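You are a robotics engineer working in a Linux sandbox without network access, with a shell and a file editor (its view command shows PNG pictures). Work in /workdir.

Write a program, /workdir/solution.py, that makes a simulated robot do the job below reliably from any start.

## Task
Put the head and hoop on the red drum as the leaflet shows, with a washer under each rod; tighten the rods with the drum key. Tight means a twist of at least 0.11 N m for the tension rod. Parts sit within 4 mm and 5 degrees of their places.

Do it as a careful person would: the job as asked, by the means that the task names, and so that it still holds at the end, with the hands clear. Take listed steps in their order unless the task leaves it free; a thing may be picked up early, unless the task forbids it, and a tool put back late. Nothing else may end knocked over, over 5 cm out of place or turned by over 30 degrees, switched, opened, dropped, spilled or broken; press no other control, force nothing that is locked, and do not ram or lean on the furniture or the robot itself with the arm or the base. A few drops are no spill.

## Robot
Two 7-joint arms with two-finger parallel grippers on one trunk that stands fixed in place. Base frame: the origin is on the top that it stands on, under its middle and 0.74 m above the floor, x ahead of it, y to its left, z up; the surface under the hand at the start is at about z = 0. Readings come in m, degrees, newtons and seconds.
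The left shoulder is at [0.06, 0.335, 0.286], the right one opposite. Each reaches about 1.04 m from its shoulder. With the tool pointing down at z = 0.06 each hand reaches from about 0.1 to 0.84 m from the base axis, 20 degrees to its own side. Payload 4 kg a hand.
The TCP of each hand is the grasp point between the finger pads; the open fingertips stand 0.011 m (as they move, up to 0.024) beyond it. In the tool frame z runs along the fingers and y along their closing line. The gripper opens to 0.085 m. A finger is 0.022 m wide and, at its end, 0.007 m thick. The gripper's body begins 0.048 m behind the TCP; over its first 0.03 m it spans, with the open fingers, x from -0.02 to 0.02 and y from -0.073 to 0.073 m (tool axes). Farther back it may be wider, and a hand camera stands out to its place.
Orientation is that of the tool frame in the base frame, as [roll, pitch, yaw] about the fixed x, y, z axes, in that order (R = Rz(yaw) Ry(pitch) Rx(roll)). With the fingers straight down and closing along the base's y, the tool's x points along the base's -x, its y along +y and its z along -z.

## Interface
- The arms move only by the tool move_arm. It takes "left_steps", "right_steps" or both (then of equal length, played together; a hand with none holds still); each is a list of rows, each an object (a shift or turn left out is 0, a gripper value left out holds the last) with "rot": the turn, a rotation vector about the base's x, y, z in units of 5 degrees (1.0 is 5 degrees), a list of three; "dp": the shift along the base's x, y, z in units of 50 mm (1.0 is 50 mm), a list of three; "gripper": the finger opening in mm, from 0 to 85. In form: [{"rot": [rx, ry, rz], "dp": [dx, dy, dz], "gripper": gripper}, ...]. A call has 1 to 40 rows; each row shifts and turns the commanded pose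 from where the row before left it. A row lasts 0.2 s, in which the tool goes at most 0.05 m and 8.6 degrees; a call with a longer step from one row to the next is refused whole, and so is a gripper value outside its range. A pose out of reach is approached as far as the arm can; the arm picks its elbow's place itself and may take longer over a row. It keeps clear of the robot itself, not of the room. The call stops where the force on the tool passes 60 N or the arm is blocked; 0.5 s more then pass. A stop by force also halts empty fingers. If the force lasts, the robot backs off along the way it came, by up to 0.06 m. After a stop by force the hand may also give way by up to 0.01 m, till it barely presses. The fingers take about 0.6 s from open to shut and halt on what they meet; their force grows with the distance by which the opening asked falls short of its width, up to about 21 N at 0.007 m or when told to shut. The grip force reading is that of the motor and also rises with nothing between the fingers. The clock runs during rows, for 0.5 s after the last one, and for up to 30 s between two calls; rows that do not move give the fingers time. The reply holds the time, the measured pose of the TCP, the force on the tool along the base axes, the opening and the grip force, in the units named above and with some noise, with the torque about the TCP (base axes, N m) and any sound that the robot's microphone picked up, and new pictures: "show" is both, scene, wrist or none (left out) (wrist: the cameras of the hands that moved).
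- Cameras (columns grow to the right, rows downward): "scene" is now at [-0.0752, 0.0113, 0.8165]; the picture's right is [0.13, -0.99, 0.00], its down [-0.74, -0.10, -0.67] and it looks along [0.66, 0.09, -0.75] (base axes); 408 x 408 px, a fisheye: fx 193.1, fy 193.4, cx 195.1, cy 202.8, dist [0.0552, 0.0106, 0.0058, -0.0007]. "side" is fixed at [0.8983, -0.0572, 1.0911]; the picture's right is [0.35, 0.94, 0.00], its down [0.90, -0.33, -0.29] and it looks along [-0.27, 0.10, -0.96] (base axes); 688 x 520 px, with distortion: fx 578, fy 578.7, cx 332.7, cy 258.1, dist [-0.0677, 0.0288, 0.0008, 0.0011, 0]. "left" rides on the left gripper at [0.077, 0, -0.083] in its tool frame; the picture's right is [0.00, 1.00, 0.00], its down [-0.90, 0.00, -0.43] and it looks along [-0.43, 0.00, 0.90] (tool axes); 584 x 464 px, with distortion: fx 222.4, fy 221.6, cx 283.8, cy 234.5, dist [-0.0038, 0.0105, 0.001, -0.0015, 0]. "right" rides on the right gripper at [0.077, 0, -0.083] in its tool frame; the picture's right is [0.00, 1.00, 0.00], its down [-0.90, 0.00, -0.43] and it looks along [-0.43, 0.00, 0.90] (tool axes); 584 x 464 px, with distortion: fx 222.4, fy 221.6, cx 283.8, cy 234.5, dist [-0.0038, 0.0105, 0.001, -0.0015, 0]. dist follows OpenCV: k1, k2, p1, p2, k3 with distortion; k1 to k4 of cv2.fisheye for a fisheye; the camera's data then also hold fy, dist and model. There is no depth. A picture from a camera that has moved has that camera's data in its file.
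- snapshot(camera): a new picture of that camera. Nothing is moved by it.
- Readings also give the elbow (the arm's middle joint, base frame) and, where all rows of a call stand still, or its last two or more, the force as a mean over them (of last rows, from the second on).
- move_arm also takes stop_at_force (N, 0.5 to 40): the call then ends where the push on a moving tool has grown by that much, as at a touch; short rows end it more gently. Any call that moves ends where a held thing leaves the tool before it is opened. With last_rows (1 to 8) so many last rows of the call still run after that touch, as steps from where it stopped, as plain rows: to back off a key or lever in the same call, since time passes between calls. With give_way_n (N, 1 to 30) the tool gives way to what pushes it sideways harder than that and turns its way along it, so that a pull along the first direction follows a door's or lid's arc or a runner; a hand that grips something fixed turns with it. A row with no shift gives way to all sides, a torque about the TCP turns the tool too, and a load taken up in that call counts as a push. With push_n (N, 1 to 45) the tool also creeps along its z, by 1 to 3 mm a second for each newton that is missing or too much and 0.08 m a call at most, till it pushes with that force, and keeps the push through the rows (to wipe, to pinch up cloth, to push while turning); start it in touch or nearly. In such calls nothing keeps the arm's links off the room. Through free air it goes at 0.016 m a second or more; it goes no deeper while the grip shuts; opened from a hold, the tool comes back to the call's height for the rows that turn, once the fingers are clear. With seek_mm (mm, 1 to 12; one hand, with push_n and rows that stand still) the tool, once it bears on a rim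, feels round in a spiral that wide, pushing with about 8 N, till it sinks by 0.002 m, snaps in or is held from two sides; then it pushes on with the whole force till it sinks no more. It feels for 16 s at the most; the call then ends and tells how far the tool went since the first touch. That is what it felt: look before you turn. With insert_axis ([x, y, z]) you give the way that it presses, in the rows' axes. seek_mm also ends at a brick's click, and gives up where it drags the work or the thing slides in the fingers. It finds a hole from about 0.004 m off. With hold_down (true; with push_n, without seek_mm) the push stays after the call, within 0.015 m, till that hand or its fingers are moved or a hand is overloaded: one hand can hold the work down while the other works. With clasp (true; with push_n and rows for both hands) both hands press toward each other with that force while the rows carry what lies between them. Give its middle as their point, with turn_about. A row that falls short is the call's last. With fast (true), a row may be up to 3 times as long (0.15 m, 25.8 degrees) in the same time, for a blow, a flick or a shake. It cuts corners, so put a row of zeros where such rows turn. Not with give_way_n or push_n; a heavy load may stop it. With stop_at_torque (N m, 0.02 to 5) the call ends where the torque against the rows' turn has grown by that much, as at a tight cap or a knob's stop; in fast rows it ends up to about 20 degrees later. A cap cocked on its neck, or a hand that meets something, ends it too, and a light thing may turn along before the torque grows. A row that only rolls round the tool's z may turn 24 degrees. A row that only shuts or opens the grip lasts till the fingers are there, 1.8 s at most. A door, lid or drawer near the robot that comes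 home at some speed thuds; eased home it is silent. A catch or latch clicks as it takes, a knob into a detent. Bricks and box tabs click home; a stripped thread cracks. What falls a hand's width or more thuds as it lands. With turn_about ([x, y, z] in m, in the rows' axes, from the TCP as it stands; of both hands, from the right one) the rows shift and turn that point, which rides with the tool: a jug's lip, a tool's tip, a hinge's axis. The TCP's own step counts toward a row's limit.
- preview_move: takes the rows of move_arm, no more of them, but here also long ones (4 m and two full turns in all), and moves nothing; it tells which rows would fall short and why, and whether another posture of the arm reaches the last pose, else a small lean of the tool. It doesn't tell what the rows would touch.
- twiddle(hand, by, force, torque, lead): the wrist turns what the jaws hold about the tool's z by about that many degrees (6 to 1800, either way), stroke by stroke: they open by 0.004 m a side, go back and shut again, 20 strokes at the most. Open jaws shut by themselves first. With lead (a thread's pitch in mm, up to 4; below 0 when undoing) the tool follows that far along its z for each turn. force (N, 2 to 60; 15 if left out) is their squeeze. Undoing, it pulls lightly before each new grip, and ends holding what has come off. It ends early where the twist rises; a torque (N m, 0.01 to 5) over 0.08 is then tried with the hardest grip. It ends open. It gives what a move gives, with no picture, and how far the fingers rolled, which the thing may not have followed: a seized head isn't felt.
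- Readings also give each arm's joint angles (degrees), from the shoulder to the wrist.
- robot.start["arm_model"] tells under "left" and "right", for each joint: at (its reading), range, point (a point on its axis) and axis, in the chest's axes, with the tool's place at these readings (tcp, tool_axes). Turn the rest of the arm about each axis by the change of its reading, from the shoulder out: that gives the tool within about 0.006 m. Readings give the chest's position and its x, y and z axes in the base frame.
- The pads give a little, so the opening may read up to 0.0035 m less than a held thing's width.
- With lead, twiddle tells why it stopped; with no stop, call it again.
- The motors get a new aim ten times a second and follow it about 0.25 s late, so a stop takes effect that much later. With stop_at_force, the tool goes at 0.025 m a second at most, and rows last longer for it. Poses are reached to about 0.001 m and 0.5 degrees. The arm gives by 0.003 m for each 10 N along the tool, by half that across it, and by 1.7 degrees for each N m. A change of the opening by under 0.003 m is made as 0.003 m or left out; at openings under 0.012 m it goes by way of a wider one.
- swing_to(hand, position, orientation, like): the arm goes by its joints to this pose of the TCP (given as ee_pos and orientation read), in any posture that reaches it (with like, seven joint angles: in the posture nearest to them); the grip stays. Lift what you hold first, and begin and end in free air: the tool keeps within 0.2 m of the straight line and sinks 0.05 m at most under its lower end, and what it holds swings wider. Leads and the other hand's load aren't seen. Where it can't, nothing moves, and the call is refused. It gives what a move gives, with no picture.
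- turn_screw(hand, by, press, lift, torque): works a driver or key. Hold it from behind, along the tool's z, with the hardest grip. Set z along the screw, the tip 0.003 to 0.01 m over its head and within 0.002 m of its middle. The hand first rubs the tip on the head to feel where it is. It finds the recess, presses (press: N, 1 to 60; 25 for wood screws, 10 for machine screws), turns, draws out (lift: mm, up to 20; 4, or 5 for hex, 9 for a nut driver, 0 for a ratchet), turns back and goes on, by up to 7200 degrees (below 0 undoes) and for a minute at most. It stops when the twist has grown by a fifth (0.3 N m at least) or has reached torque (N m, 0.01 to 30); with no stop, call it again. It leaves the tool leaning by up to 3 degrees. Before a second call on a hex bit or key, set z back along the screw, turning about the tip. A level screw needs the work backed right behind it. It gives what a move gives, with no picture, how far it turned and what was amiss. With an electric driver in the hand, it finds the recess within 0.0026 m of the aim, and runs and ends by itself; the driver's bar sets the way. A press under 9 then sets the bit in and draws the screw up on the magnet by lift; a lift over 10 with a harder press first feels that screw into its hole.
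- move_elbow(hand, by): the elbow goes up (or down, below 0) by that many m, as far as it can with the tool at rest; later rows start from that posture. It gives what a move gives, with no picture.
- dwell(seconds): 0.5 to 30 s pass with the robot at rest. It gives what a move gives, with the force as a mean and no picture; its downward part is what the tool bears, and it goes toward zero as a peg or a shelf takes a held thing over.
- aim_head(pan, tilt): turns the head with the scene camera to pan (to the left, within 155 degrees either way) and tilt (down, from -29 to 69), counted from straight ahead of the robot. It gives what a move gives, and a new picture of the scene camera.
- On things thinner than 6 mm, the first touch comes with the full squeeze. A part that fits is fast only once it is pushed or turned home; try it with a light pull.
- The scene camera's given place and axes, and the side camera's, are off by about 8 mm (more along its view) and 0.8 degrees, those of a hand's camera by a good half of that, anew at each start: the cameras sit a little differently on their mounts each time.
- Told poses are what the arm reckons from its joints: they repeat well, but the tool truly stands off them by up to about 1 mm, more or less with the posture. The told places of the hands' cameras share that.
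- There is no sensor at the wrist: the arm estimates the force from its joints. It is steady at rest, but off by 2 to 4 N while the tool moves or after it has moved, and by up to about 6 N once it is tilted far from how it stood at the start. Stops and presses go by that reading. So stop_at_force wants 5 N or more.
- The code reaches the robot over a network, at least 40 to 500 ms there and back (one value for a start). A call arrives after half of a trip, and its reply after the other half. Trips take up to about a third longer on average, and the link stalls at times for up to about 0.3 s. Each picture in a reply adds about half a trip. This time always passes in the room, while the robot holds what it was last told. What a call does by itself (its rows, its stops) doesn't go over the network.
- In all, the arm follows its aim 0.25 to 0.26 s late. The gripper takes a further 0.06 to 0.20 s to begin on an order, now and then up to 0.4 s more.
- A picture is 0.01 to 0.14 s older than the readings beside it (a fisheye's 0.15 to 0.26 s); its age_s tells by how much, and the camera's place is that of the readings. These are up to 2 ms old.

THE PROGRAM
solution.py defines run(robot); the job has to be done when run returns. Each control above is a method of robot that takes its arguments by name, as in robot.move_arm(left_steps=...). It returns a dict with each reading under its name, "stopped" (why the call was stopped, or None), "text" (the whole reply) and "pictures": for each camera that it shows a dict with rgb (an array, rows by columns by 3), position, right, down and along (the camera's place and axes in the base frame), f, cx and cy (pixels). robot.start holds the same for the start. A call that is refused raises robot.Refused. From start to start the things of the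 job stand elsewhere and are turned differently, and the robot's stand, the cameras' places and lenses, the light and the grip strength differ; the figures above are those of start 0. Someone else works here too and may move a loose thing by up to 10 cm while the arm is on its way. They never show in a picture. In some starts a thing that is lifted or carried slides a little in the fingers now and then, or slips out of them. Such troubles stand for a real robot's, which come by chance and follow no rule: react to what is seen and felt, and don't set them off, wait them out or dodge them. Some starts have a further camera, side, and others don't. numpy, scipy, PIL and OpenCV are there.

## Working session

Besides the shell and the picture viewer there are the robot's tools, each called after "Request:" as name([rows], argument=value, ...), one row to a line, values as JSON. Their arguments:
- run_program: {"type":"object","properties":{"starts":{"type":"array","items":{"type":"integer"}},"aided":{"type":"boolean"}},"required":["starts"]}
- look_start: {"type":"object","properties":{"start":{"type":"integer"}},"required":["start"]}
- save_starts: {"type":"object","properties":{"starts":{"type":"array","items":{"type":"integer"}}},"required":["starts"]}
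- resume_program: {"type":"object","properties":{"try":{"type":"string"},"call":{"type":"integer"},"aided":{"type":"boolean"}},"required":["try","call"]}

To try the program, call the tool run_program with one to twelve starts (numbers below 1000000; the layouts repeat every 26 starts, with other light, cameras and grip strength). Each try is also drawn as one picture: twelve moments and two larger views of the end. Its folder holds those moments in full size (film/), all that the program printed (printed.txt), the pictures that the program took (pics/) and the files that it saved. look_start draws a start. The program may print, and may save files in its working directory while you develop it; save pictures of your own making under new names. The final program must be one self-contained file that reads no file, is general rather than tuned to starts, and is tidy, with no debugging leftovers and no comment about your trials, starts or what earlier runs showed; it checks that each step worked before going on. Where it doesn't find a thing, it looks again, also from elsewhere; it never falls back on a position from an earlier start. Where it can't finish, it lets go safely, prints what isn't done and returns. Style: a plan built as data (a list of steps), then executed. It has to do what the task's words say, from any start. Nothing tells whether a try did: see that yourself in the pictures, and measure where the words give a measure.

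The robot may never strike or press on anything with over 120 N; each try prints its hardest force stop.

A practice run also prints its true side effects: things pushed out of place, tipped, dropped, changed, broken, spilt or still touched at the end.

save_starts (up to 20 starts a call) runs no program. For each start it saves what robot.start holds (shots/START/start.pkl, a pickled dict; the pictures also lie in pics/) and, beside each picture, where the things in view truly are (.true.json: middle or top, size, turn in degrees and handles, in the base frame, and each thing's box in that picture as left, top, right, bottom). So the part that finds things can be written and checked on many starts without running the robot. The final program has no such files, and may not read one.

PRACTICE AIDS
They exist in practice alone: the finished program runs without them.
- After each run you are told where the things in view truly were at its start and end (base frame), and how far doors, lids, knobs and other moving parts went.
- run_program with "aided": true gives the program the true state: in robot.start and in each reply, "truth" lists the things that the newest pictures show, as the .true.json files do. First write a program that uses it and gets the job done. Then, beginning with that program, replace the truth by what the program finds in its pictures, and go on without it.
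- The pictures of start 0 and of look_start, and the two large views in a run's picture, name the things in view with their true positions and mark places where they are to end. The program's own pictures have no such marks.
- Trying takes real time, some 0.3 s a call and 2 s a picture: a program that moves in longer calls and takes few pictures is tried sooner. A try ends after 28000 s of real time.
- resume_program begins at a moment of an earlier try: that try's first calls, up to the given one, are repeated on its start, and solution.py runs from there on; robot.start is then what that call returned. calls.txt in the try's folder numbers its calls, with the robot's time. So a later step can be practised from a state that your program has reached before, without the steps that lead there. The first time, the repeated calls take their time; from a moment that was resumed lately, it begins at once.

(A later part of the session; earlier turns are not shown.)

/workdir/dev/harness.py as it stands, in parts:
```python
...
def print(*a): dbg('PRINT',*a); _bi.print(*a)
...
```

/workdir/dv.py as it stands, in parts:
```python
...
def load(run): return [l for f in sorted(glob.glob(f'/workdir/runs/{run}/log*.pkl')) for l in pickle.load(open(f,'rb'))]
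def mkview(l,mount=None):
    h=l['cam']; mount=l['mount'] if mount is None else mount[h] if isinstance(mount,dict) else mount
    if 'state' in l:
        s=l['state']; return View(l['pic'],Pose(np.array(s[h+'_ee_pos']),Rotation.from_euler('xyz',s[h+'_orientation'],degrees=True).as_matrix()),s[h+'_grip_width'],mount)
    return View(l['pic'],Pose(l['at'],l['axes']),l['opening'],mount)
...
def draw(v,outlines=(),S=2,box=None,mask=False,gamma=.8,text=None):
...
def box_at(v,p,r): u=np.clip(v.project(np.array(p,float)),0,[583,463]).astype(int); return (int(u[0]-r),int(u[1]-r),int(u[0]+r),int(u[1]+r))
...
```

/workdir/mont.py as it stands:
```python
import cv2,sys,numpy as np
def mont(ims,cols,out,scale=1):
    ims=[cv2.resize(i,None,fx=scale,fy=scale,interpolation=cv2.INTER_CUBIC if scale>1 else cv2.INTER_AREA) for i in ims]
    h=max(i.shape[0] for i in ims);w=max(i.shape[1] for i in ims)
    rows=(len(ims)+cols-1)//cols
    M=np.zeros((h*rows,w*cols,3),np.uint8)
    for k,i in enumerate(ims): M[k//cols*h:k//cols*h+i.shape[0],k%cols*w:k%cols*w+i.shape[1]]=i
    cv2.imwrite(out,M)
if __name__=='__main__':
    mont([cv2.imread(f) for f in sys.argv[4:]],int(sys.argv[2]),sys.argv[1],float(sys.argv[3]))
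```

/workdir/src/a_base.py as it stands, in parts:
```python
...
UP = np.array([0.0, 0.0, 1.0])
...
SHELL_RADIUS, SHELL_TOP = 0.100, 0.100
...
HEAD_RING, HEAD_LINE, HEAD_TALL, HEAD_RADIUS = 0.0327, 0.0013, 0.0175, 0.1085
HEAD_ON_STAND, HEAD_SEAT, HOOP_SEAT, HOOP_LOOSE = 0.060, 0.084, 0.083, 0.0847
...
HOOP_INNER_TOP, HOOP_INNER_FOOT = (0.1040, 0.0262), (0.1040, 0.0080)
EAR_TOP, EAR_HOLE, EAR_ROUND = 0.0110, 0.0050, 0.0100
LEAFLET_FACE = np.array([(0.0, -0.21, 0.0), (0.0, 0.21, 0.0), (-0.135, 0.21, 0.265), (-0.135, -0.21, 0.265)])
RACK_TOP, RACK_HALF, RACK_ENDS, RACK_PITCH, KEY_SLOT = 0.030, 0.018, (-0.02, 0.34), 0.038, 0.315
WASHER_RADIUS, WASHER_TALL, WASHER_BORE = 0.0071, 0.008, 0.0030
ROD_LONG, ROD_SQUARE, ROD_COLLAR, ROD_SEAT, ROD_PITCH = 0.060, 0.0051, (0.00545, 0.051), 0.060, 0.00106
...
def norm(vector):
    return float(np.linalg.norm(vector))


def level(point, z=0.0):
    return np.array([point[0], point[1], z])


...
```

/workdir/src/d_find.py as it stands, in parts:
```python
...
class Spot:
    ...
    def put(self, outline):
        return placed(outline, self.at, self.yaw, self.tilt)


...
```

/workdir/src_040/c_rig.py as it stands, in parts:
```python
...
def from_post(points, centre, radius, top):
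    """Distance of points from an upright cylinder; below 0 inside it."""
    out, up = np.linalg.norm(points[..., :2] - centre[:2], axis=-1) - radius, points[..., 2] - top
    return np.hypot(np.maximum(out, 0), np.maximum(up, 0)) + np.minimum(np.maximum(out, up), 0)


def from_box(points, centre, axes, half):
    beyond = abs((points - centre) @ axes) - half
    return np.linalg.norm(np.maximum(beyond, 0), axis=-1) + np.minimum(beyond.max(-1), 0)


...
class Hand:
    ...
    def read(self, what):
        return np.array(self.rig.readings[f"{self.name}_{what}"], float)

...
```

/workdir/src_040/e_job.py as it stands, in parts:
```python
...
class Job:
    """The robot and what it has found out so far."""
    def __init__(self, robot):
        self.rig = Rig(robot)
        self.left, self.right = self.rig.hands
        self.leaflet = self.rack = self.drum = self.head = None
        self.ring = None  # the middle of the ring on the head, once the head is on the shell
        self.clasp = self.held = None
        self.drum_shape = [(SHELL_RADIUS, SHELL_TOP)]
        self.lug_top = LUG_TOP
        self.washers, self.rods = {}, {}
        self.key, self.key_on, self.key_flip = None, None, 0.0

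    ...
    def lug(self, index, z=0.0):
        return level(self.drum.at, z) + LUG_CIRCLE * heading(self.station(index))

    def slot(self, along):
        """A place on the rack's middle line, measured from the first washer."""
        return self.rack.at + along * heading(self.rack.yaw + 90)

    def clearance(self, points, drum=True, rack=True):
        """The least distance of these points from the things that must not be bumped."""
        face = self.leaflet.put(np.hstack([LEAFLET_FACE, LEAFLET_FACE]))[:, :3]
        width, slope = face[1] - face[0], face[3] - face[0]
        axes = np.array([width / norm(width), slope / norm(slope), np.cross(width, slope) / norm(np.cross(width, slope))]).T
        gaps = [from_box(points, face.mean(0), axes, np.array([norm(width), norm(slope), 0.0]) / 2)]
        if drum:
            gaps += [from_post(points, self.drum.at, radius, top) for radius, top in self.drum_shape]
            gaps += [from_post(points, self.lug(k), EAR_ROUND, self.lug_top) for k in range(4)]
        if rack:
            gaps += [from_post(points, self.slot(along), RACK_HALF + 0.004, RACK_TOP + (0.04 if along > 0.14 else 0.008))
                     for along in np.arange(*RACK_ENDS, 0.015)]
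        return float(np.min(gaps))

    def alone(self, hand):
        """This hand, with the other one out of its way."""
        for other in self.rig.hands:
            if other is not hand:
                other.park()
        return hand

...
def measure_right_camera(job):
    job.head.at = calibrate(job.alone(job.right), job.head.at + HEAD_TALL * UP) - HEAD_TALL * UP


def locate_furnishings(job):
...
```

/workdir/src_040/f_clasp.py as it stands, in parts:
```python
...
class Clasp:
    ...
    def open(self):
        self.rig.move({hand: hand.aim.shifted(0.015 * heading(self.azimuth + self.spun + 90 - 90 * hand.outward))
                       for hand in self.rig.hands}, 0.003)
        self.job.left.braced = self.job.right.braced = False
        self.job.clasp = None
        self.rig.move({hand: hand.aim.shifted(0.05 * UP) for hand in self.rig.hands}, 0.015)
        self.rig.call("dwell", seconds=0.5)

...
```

View /workdir/v/a.png

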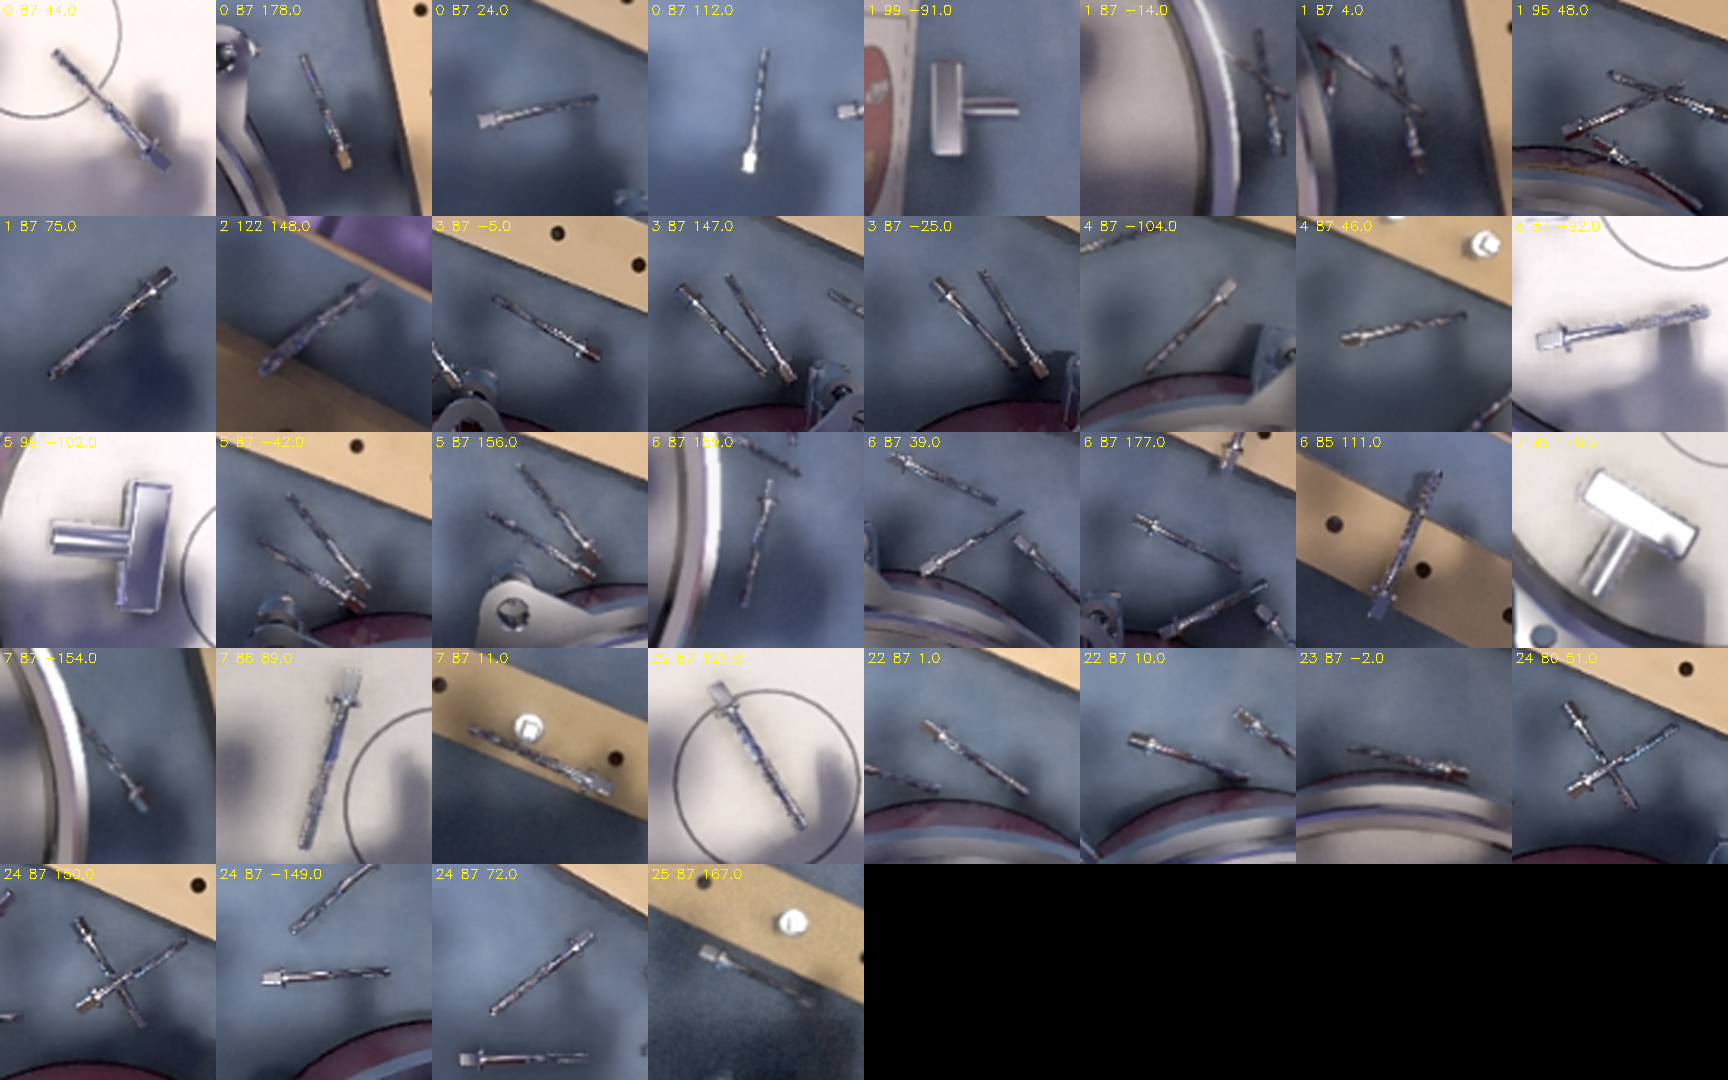

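```bash
cd /workdir && for d in runs/03[2-9]_* runs/04[0-2]_*; do n=$(grep -c "^STEP" $d/out.txt 2>/dev/null); l=$(grep -nE "left the|slipped|leaves|fell|thud|lost" $d/out.txt 2>/dev/null | head -3 | sed -E 's/\[[-0-9., ]*\] F.* w/ w/' | cut -c1-190); [ -n "$l" ] && { echo "== $d steps $n"; echo "$l"; }; done 2>/dev/null | head -90; ls -d runs/03[2-9]_* | sed 's/runs.//; s/_start/ /' | awk '{a[$1]=a[$1]" "$2} END{for(k in a) print k,a[k]}' | sort
```

```text
== runs/032_start1 steps 8
154:    raise Trouble("the hoop slipped from the hands")
155:<run_path>.Trouble: the hoop slipped from the hands
== runs/032_start5 steps 8
148:    raise Trouble("the part slipped from the hands")
149:<run_path>.Trouble: the part slipped from the hands
== runs/032_start7 steps 8
157:    raise Trouble("the hoop slipped from the hands")
158:<run_path>.Trouble: the hoop slipped from the hands
== runs/033_start5 steps 8
187:    raise Trouble("the hoop slipped from the hands")
188:<run_path>.Trouble: the hoop slipped from the hands
== runs/035_start10 steps 22
540:  #434 t=985.6 16 l [396.8, 9.3, 201.9]  w0.0 q7=-32.6 >> stopped in row 8 (left hand): the held thing left the tool; the commanded pose is now the measured one
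541:PRINT tighten rod 3: the left hand was stopped on its way (stopped in row 8 (left hand): the held thing left the tool; the commanded pose is now the measured one)
== runs/035_start12 steps 23
691:  #553 t=1282.7 10 r [406.5, -3.1, 157.8]  w56.4 q7=67.8 >> heard: thud
== runs/035_start14 steps 17
320:  #234 t=454.3 7 l [692.4, 19.2, 109.3]  w0.0 q7=-41.0 >> stopped in row 6 (left hand): the held thing left the tool; the commanded pose is now the measured one
438:  #314 t=627.2 10 l [617.3, 63.1, 163.3]  w56.5 q7=-22.1 >> heard: thud
== runs/035_start17 steps 23
608:  #485 t=1249.6 1 l [406.1, 48.3, 161.0]  w24.0 q7=-38.6 >> heard: thud
== runs/035_start8 steps 17
340:  #255 t=494.1 1 l [614.9, 81.2, 164.0]  w24.0 q7=-59.5 >> heard: thud
== runs/035_start9 steps 18
413:  #305 t=582.2 1 l [407.4, 28.3, 163.3]  w24.1 q7=-33.6 >> heard: thud
== runs/038_start8 steps 12
273:  #205 t=373.6 1 r [612.8, 82.5, 144.9]  w20.0 q7=-23.3 >> heard: thud
275:  #207 t=375.9 1 r [612.8, 82.5, 144.9]  w20.0 q7=-23.3 >> heard: thud
== runs/039_start13 steps 15
502:  #377 t=569.9 3 l [405.6, -89.6, 135.3]  w5.5 q7=65.7 >> heard: thud
== runs/039_start14 steps 14
442:  #345 t=567.9 4 l [464.8, 145.8, 136.5]  w5.3 q7=-130.6 >> heard: thud
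== runs/039_start17 steps 15
362:  #287 t=573.6 8 l [692.9, 58.7, 105.7]  w0.0 q7=-37.0 >> stopped in row 6 (left hand): the held thing left the tool; the commanded pose is now the measured one
== runs/039_start20 steps 15
490:  #373 t=628.0 7 l [390.6, 4.0, 135.9]  w5.6 q7=62.6 >> heard: thud
499:  #381 t=638.4 7 l [395.9, 4.2, 135.7]  w5.6 q7=68.8 >> heard: thud
== runs/039_start8 steps 15
321:  #248 t=433.4 3 r [608.1, 88.6, 137.1]  w5.6 q7=-26.6 >> heard: thud
== runs/040_start10 steps 25
311:  #233 t=416.0 8 l [693.9, 57.5, 104.0]  w0.0 q7=-41.5 >> stopped in row 5 (left hand): the held thing left the tool; the commanded pose is now the measured one
== runs/040_start11 steps 18
481:  #374 t=743.9 1 l [457.3, 84.2, 165.5]  w24.0 q7=59.3 >> heard: thud, thud
== runs/040_start14 steps 13
279:  #210 t=379.0 22 l [692.6, 19.5, 208.1]  w0.0 q7=-37.8 >> stopped in row 4 (left hand): the held thing left the tool; the commanded pose is now the measured one
280:PRINT put rod 2 into its lug: the left hand was stopped on its way (stopped in row 4 (left hand): the held thing left the tool; the commanded pose is now the measured one)
== runs/040_start17 steps 18
246:  #176 t=382.6 8 r [693.1, -18.2, 103.2]  w0.0 q7=-32.3 >> stopped in row 5 (right hand): the held thing left the tool; the commanded pose is now the measured one
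486:  #384 t=889.1 3 l [393.3, -116.6, 179.5]  w0.0 q7=-19.7 >> stopped in row 1 (left hand): the held thing left the tool; the commanded pose is now the measured one
== runs/040_start20 steps 21
554:  #452 t=1005.4 29 l [520.3, 16.5, 189.5]  w0.0 q7=103.2 >> stopped in row 7 (left hand): the held thing left the tool; the commanded pose is now the measured one
555:PRINT tighten rod 2: the left hand was stopped on its way (stopped in row 7 (left hand): the held thing left the tool; the commanded pose is now the measured one)
== runs/040_start9 steps 21
658:  #527 t=1031.6 1 r [406.9, 28.6, 155.5]  w24.1 q7=54.3 >> heard: thud
== runs/042_start0 steps 10
175:  #124 t=219.6 11 l [622.5, -56.5, 209.8]  w14.0 q7=-8.8 >> heard: thud
187:  #134 t=235.8 13 l [588.8, -6.0, 211.1]  w14.0 q7=8.9 >> heard: thud
197:  #142 t=249.9 14 l [567.3, 35.3, 211.2]  w14.0 q7=-98.1 >> heard: thud
== runs/042_start1 steps 10
187:  #123 t=212.1 8 l [424.8, -28.1, 210.6]  w15.9 q7=-24.5 >> heard: thud
197:  #131 t=226.0 11 l [610.1, -56.8, 209.2]  w14.1 q7=-13.5 >> heard: thud
207:  #139 t=239.4 12 l [600.0, -0.9, 210.0]  w14.1 q7=3.9 >> heard: thud
== runs/042_start22 steps 10
181:  #128 t=252.6 10 l [633.5, 18.6, 210.0]  w13.9 q7=-9.4 >> heard: thud
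193:  #137 t=267.6 3 l [692.8, 20.5, 210.0]  w13.9 q7=-33.6 >> heard: thud, thud
226:  #161 t=308.6 1 l [496.4, 21.7, 268.0]  w29.9 q7=-10.8 >> heard: thud
== runs/042_start23 steps 10
189:  #128 t=249.0 11 l [618.5, -6.0, 210.3]  w14.0 q7=-11.4 >> heard: thud
199:  #136 t=262.8 8 l [660.3, 39.0, 210.9]  w14.0 q7=-10.0 >> heard: thud
253:  #177 t=333.6 3 r [617.2, -7.3, 218.1]  w14.0 q7=-29.3 >> heard: thud, thud
== runs/042_start24 steps 10
221:  #156 t=287.9 13 l [537.6, -24.3, 209.8]  w14.1 q7=-0.6 >> heard: thud
243:  #174 t=323.3 13 r [533.0, 85.8, 209.5]  w14.1 q7=-10.2 >> heard: thud
== runs/042_start25 steps 10
188:  #127 t=271.1 7 l [683.6, 60.1, 210.5]  w14.1 q7=-25.1 >> heard: thud, thud
210:  #145 t=304.6 12 l [610.7, 25.5, 210.1]  w14.1 q7=-81.4 >> heard: thud
245:  #170 t=351.6 1 l [496.7, 21.8, 267.1]  w30.0 q7=168.9 >> heard: thud
== runs/042_start3 steps 10
217:  #153 t=273.1 12 l [605.5, 30.4, 209.8]  w14.0 q7=4.6 >> heard: thud
227:  #161 t=287.6 12 l [597.6, 58.1, 209.9]  w14.0 q7=-80.5 >> heard: thud
238:  #170 t=305.9 11 r [620.4, 26.9, 206.3]  w14.0 q7=-31.8 >> heard: thud, thud
== runs/042_start4 steps 10
217:  #152 t=276.0 8 l [642.8, 57.9, 121.8]  w0.0 q7=-39.3 >> stopped in row 8 (left hand): the held thing left the tool; the commanded pose is now the measured one
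229:  #162 t=292.9 12 l [552.1, 53.9, 210.1]  w13.9 q7=-82.3 >> heard: thud
== runs/042_start5 steps 10
182:  #129 t=252.7 13 l [593.5, -29.6, 210.4]  w14.0 q7=9.4 >> heard: thud
193:  #138 t=268.9 11 l [623.0, 18.6, 210.6]  w14.0 q7=-74.0 >> heard: thud
== runs/042_start6 steps 10
202:  #144 t=326.0 11 l [606.4, 3.7, 209.8]  w14.1 q7=-10.6 >> heard: thud
032  1 3 4 5 6 7
033  1 5 6 7
034  10 11 12 13 14 15 16 17 8 9
035  10 11 12 13 14 15 16 17 8 9
036  11
037  11
038  10 11 12 13 14 15 16 17 18 19 8 9
039  10 11 13 14 17 19 20 8
```

```bash
cd /workdir && cat > t33.py <<'EOF'
from dv import *
import sys
# rebuild a Job-like object from the state dump
class H: pass
def unflat(o):
    if isinstance(o,tuple) and o and isinstance(o[0],str) and o[0]=='DC': return globals()[o[1]](**{k:unflat(v) for k,v in o[2].items()})
    if isinstance(o,list): return [unflat(x) for x in o]
    if isinstance(o,dict): return {k:unflat(v) for k,v in o.items()}
    return o
class FakeRobot:
    start=pickle.load(open('/workdir/shots/0/start.pkl','rb'))
def getjob(run,step):
    st=pickle.load(open(sorted(glob.glob(f'/workdir/runs/{run}/state_{step:02d}_*.pkl'))[0],'rb'))
    job=Job(FakeRobot)
    for k,v in st['job'].items(): setattr(job,k,unflat(v))
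    s2=pickle.load(open(sorted(glob.glob(f'/workdir/runs/{run}/state_02_*.pkl'))[0],'rb'))
    job.stand=unflat(s2['job']['head']).at
    return job
def lying(run):
    s=[l for l in open(f'/workdir/runs/{run}/out.txt') if l.startswith('LYING')][0]
    return eval(s[6:])
S42=[f'042_start{s}' for s in (0,1,2,3,4,5,6,7,22,23,24,25)]
if __name__=='__main__':
    ims=[]
    for r in S42:
        L=[l for l in load(r) if l['tag']=='search']; job=getjob(r,7)
        key=[t for t in lying(r) if t[0]=='key'][0]
        L.sort(key=lambda l:norm(level(mkview(l).eye-np.array(key[1]))))
        for l in L[:3]:
            v=mkview(l); ims.append(draw(v,[],2.0,box_at(v,key[1],50),text=f'{r[9:]} {key[3]}'))
    mont(ims,9,'v/a.png')
EOF
python3 t33.py
```

```text
Traceback (most recent call last):
  File "/workdir/t33.py", line 26, in <module>
    L=[l for l in load(r) if l['tag']=='search']; job=getjob(r,7)
                                                      ~~~~~~^^^^^
  File "/workdir/t33.py", line 16, in getjob
    s2=pickle.load(open(sorted(glob.glob(f'/workdir/runs/{run}/state_02_*.pkl'))[0],'rb'))
                        ~~~~~~~~~~~~~~~~~~~~~~~~~~~~~~~~~~~~~~~~~~~~~~~~~~~~~~~~^^^
IndexError: list index out of range
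```

View /workdir/v/a.png

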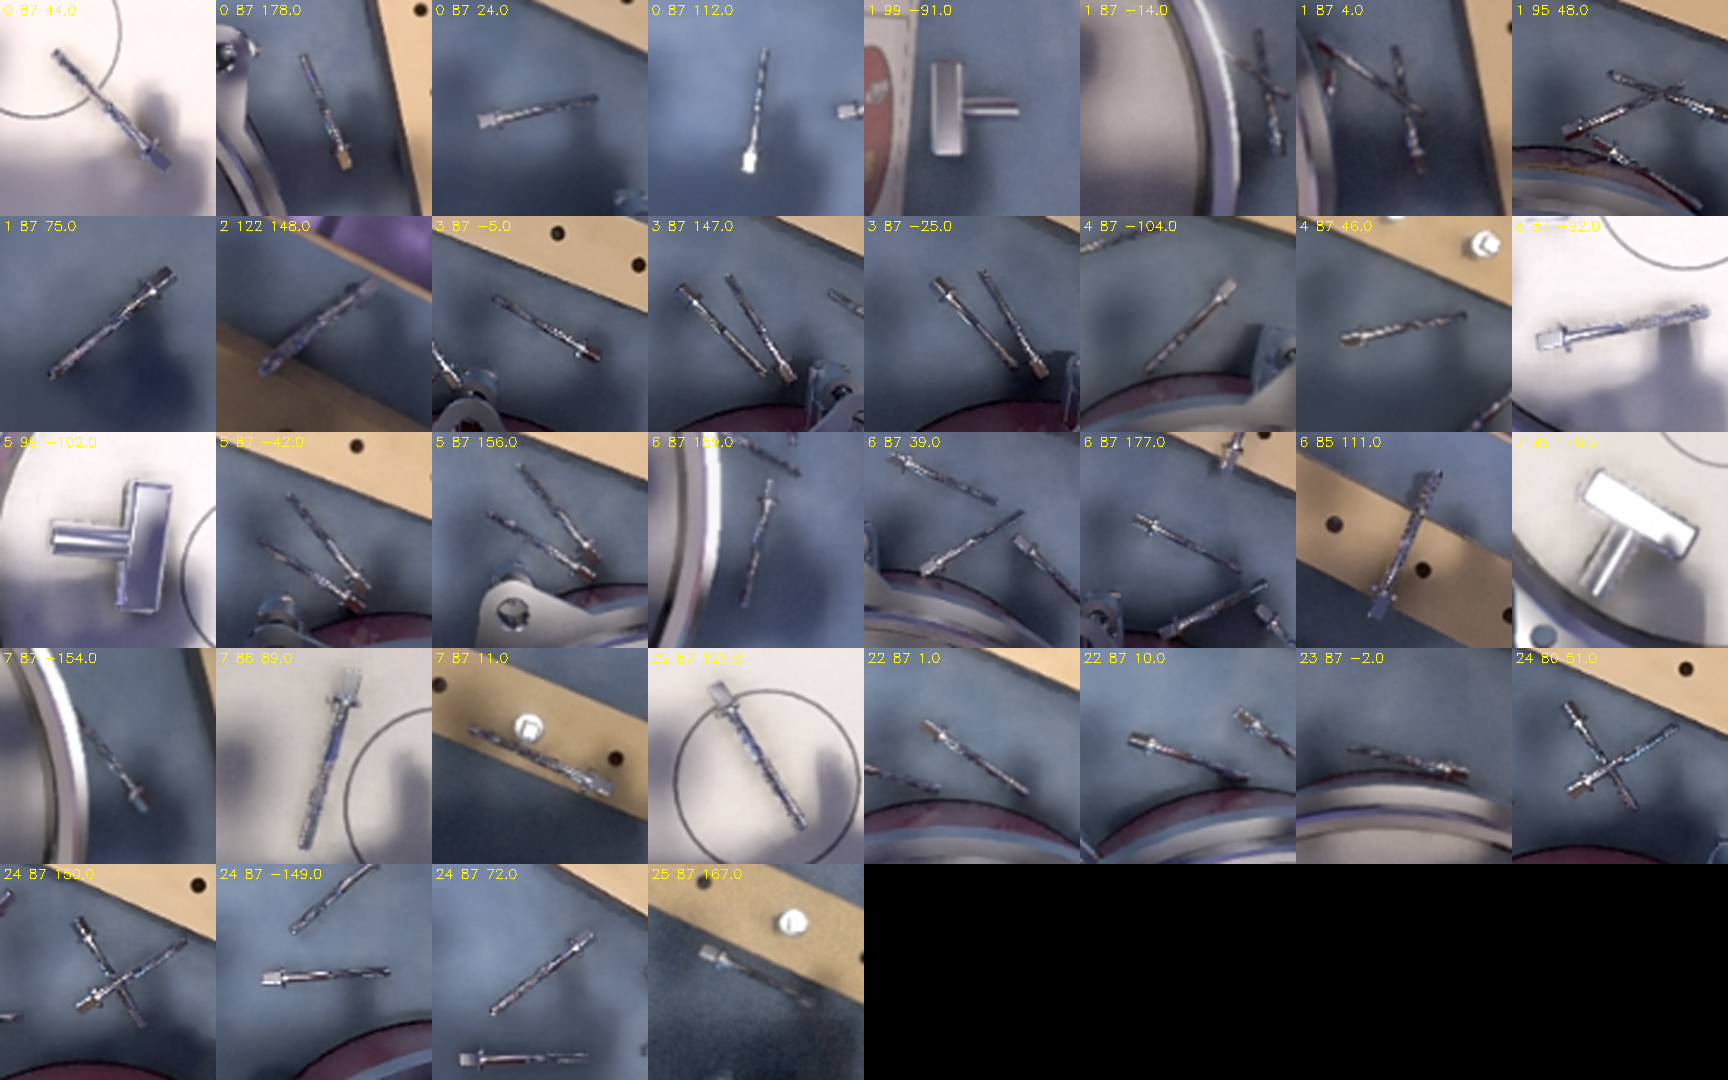

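```bash
cd /workdir && python3 - <<'EOF'
import re
s=open('t33.py').read()
s=s.replace("""    s2=pickle.load(open(sorted(glob.glob(f'/workdir/runs/{run}/state_02_*.pkl'))[0],'rb'))
    job.stand=unflat(s2['job']['head']).at
""","""    job.stand=np.array([job.rack.at[0]-0.134,-0.295,0.0])
""")
open('t33.py','w').write(s)

s=open('src/e_job.py').read()
old=s[s.index("    def clearance(self"):s.index("    def alone(self")]
new='''    def clearance(self, points, drum=True, rack=True):
        """The distance of each point from the things that must not be bumped."""
        face = self.leaflet.put(np.hstack([LEAFLET_FACE, LEAFLET_FACE]))[:, :3]
        axes = np.array([face[1] - face[0], face[3] - face[0], np.cross(face[1] - face[0], face[3] - face[0])])
        sizes = np.linalg.norm(axes, axis=1)
        axes = (axes / sizes[:, None]).T
        gaps = [from_box(points, face.mean(0) - 0.1 * axes[:, 2], axes, np.array([sizes[0] / 2, sizes[1] / 2, 0.1])),
                from_post(points, self.stand, STAND_RADIUS, HEAD_ON_STAND + HEAD_TALL)]
        if drum:
            inside = -from_post(points, self.drum.at, HOOP_INNER_TOP[0], np.inf) - (points[..., 2] < SHELL_TOP - 0.005)
            gaps += [np.maximum(from_post(points, self.drum.at, radius, top), inside) for radius, top in self.drum_shape]
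            gaps += [from_post(points, self.lug(k), EAR_ROUND, self.lug_top) for k in range(4)]
        if rack:
            gaps += [from_post(points, self.slot(along), RACK_HALF + 0.004, RACK_TOP + (0.04 if along > 0.14 else 0.008))
                     for along in np.arange(*RACK_ENDS, 0.015)]
        return np.min(gaps, 0)

'''
print(old)
EOF
grep -n "clearance" src/*.py; python3 t33.py
```

```text
    def clearance(self, points, drum=True, rack=True):
        """The least distance of these points from the things that must not be bumped."""
        face = self.leaflet.put(np.hstack([LEAFLET_FACE, LEAFLET_FACE]))[:, :3]
        width, slope = face[1] - face[0], face[3] - face[0]
        axes = np.array([width / norm(width), slope / norm(slope), np.cross(width, slope) / norm(np.cross(width, slope))]).T
        gaps = [from_box(points, face.mean(0), axes, np.array([norm(width), norm(slope), 0.0]) / 2)]
        if drum:
            gaps += [from_post(points, self.drum.at, radius, top) for radius, top in self.drum_shape]
            gaps += [from_post(points, self.lug(k), EAR_ROUND, self.lug_top) for k in range(4)]
        if rack:
            gaps += [from_post(points, self.slot(along), RACK_HALF + 0.004, RACK_TOP + (0.04 if along > 0.14 else 0.008))
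                     for along in np.arange(*RACK_ENDS, 0.015)]
        return float(np.min(gaps))


src/e_job.py:30:    def clearance(self, points, drum=True, rack=True):
src/f_clasp.py:34:        gaps = [job.clearance(pose.point(hull), drum=norm(level(spot.at - seat.at)) > 0.03) for pose in poses.values()]
src/g_small.py:172:    """How much clearance and reach a hand has to spare when it holds a part at a place."""
src/g_small.py:175:    gap = job.clearance(pose.point(body[body[:, 2] < -0.01]), drum, rack)
```

```bash
cd /workdir && python3 - <<'EOF'
s=open('src/e_job.py').read()
old=s[s.index("    def clearance(self"):s.index("    def alone(self")]
new='''    def gaps(self, points, drum=True, rack=True):
        """The distance of each point from the things that must not be bumped."""
        face = self.leaflet.put(np.hstack([LEAFLET_FACE, LEAFLET_FACE]))[:, :3]
        width, slope = face[1] - face[0], face[3] - face[0]
        depth = 0.1 * np.cross(width, slope) / norm(width) / norm(slope)
        gaps = [from_box(points, face.mean(0) - depth / 2, np.array([width, slope, depth])),
                from_post(points, self.stand, STAND_RADIUS, HEAD_ON_STAND + HEAD_TALL)]
        if drum:
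            in_hoop = np.minimum(HOOP_INNER_TOP[0] - np.linalg.norm(points[..., :2] - self.drum.at[:2], axis=-1),
                                 10 * (points[..., 2] - SHELL_TOP))
            gaps += [np.maximum(from_post(points, self.drum.at, radius, top), in_hoop) for radius, top in self.drum_shape]
            gaps += [from_post(points, self.lug(k), EAR_ROUND, self.lug_top) for k in range(4)]
            gaps += [from_post(points, rod.at, WASHER_RADIUS, rod.at[2] + ROD_LONG) for rod in self.rods.values()]
        if rack:
            gaps += [from_post(points, self.slot(along), RACK_HALF + 0.001, RACK_TOP) for along in np.arange(*RACK_ENDS, 0.012)]
            gaps += [from_post(points, self.slot(along), radius, top) for along, radius, top in RACK_LOAD]
        return np.min(gaps, 0)

'''
s=s.replace(old,new)
s=s.replace("self.leaflet = self.rack = self.drum = self.head = None","self.leaflet = self.rack = self.stand = self.drum = self.head = None")
s=s.replace("""job.head.at + HEAD_TALL * UP) - HEAD_TALL * UP
""","""job.head.at + HEAD_TALL * UP) - HEAD_TALL * UP
    job.stand = level(job.head.at)
""")
open('src/e_job.py','w').write(s)
EOF
grep -n "RACK_TOP, RACK_HALF" src/a_base.py; grep -n "def from_box" -A4 src/c_rig.py
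```

```text
33:RACK_TOP, RACK_HALF, RACK_ENDS, RACK_PITCH, KEY_SLOT = 0.030, 0.018, (-0.02, 0.34), 0.038, 0.315
26:def from_box(points, centre, axes, half):
27-    beyond = abs((points - centre) @ axes) - half
28-    return np.linalg.norm(np.maximum(beyond, 0), axis=-1) + np.minimum(beyond.max(-1), 0)
29-
30-
```

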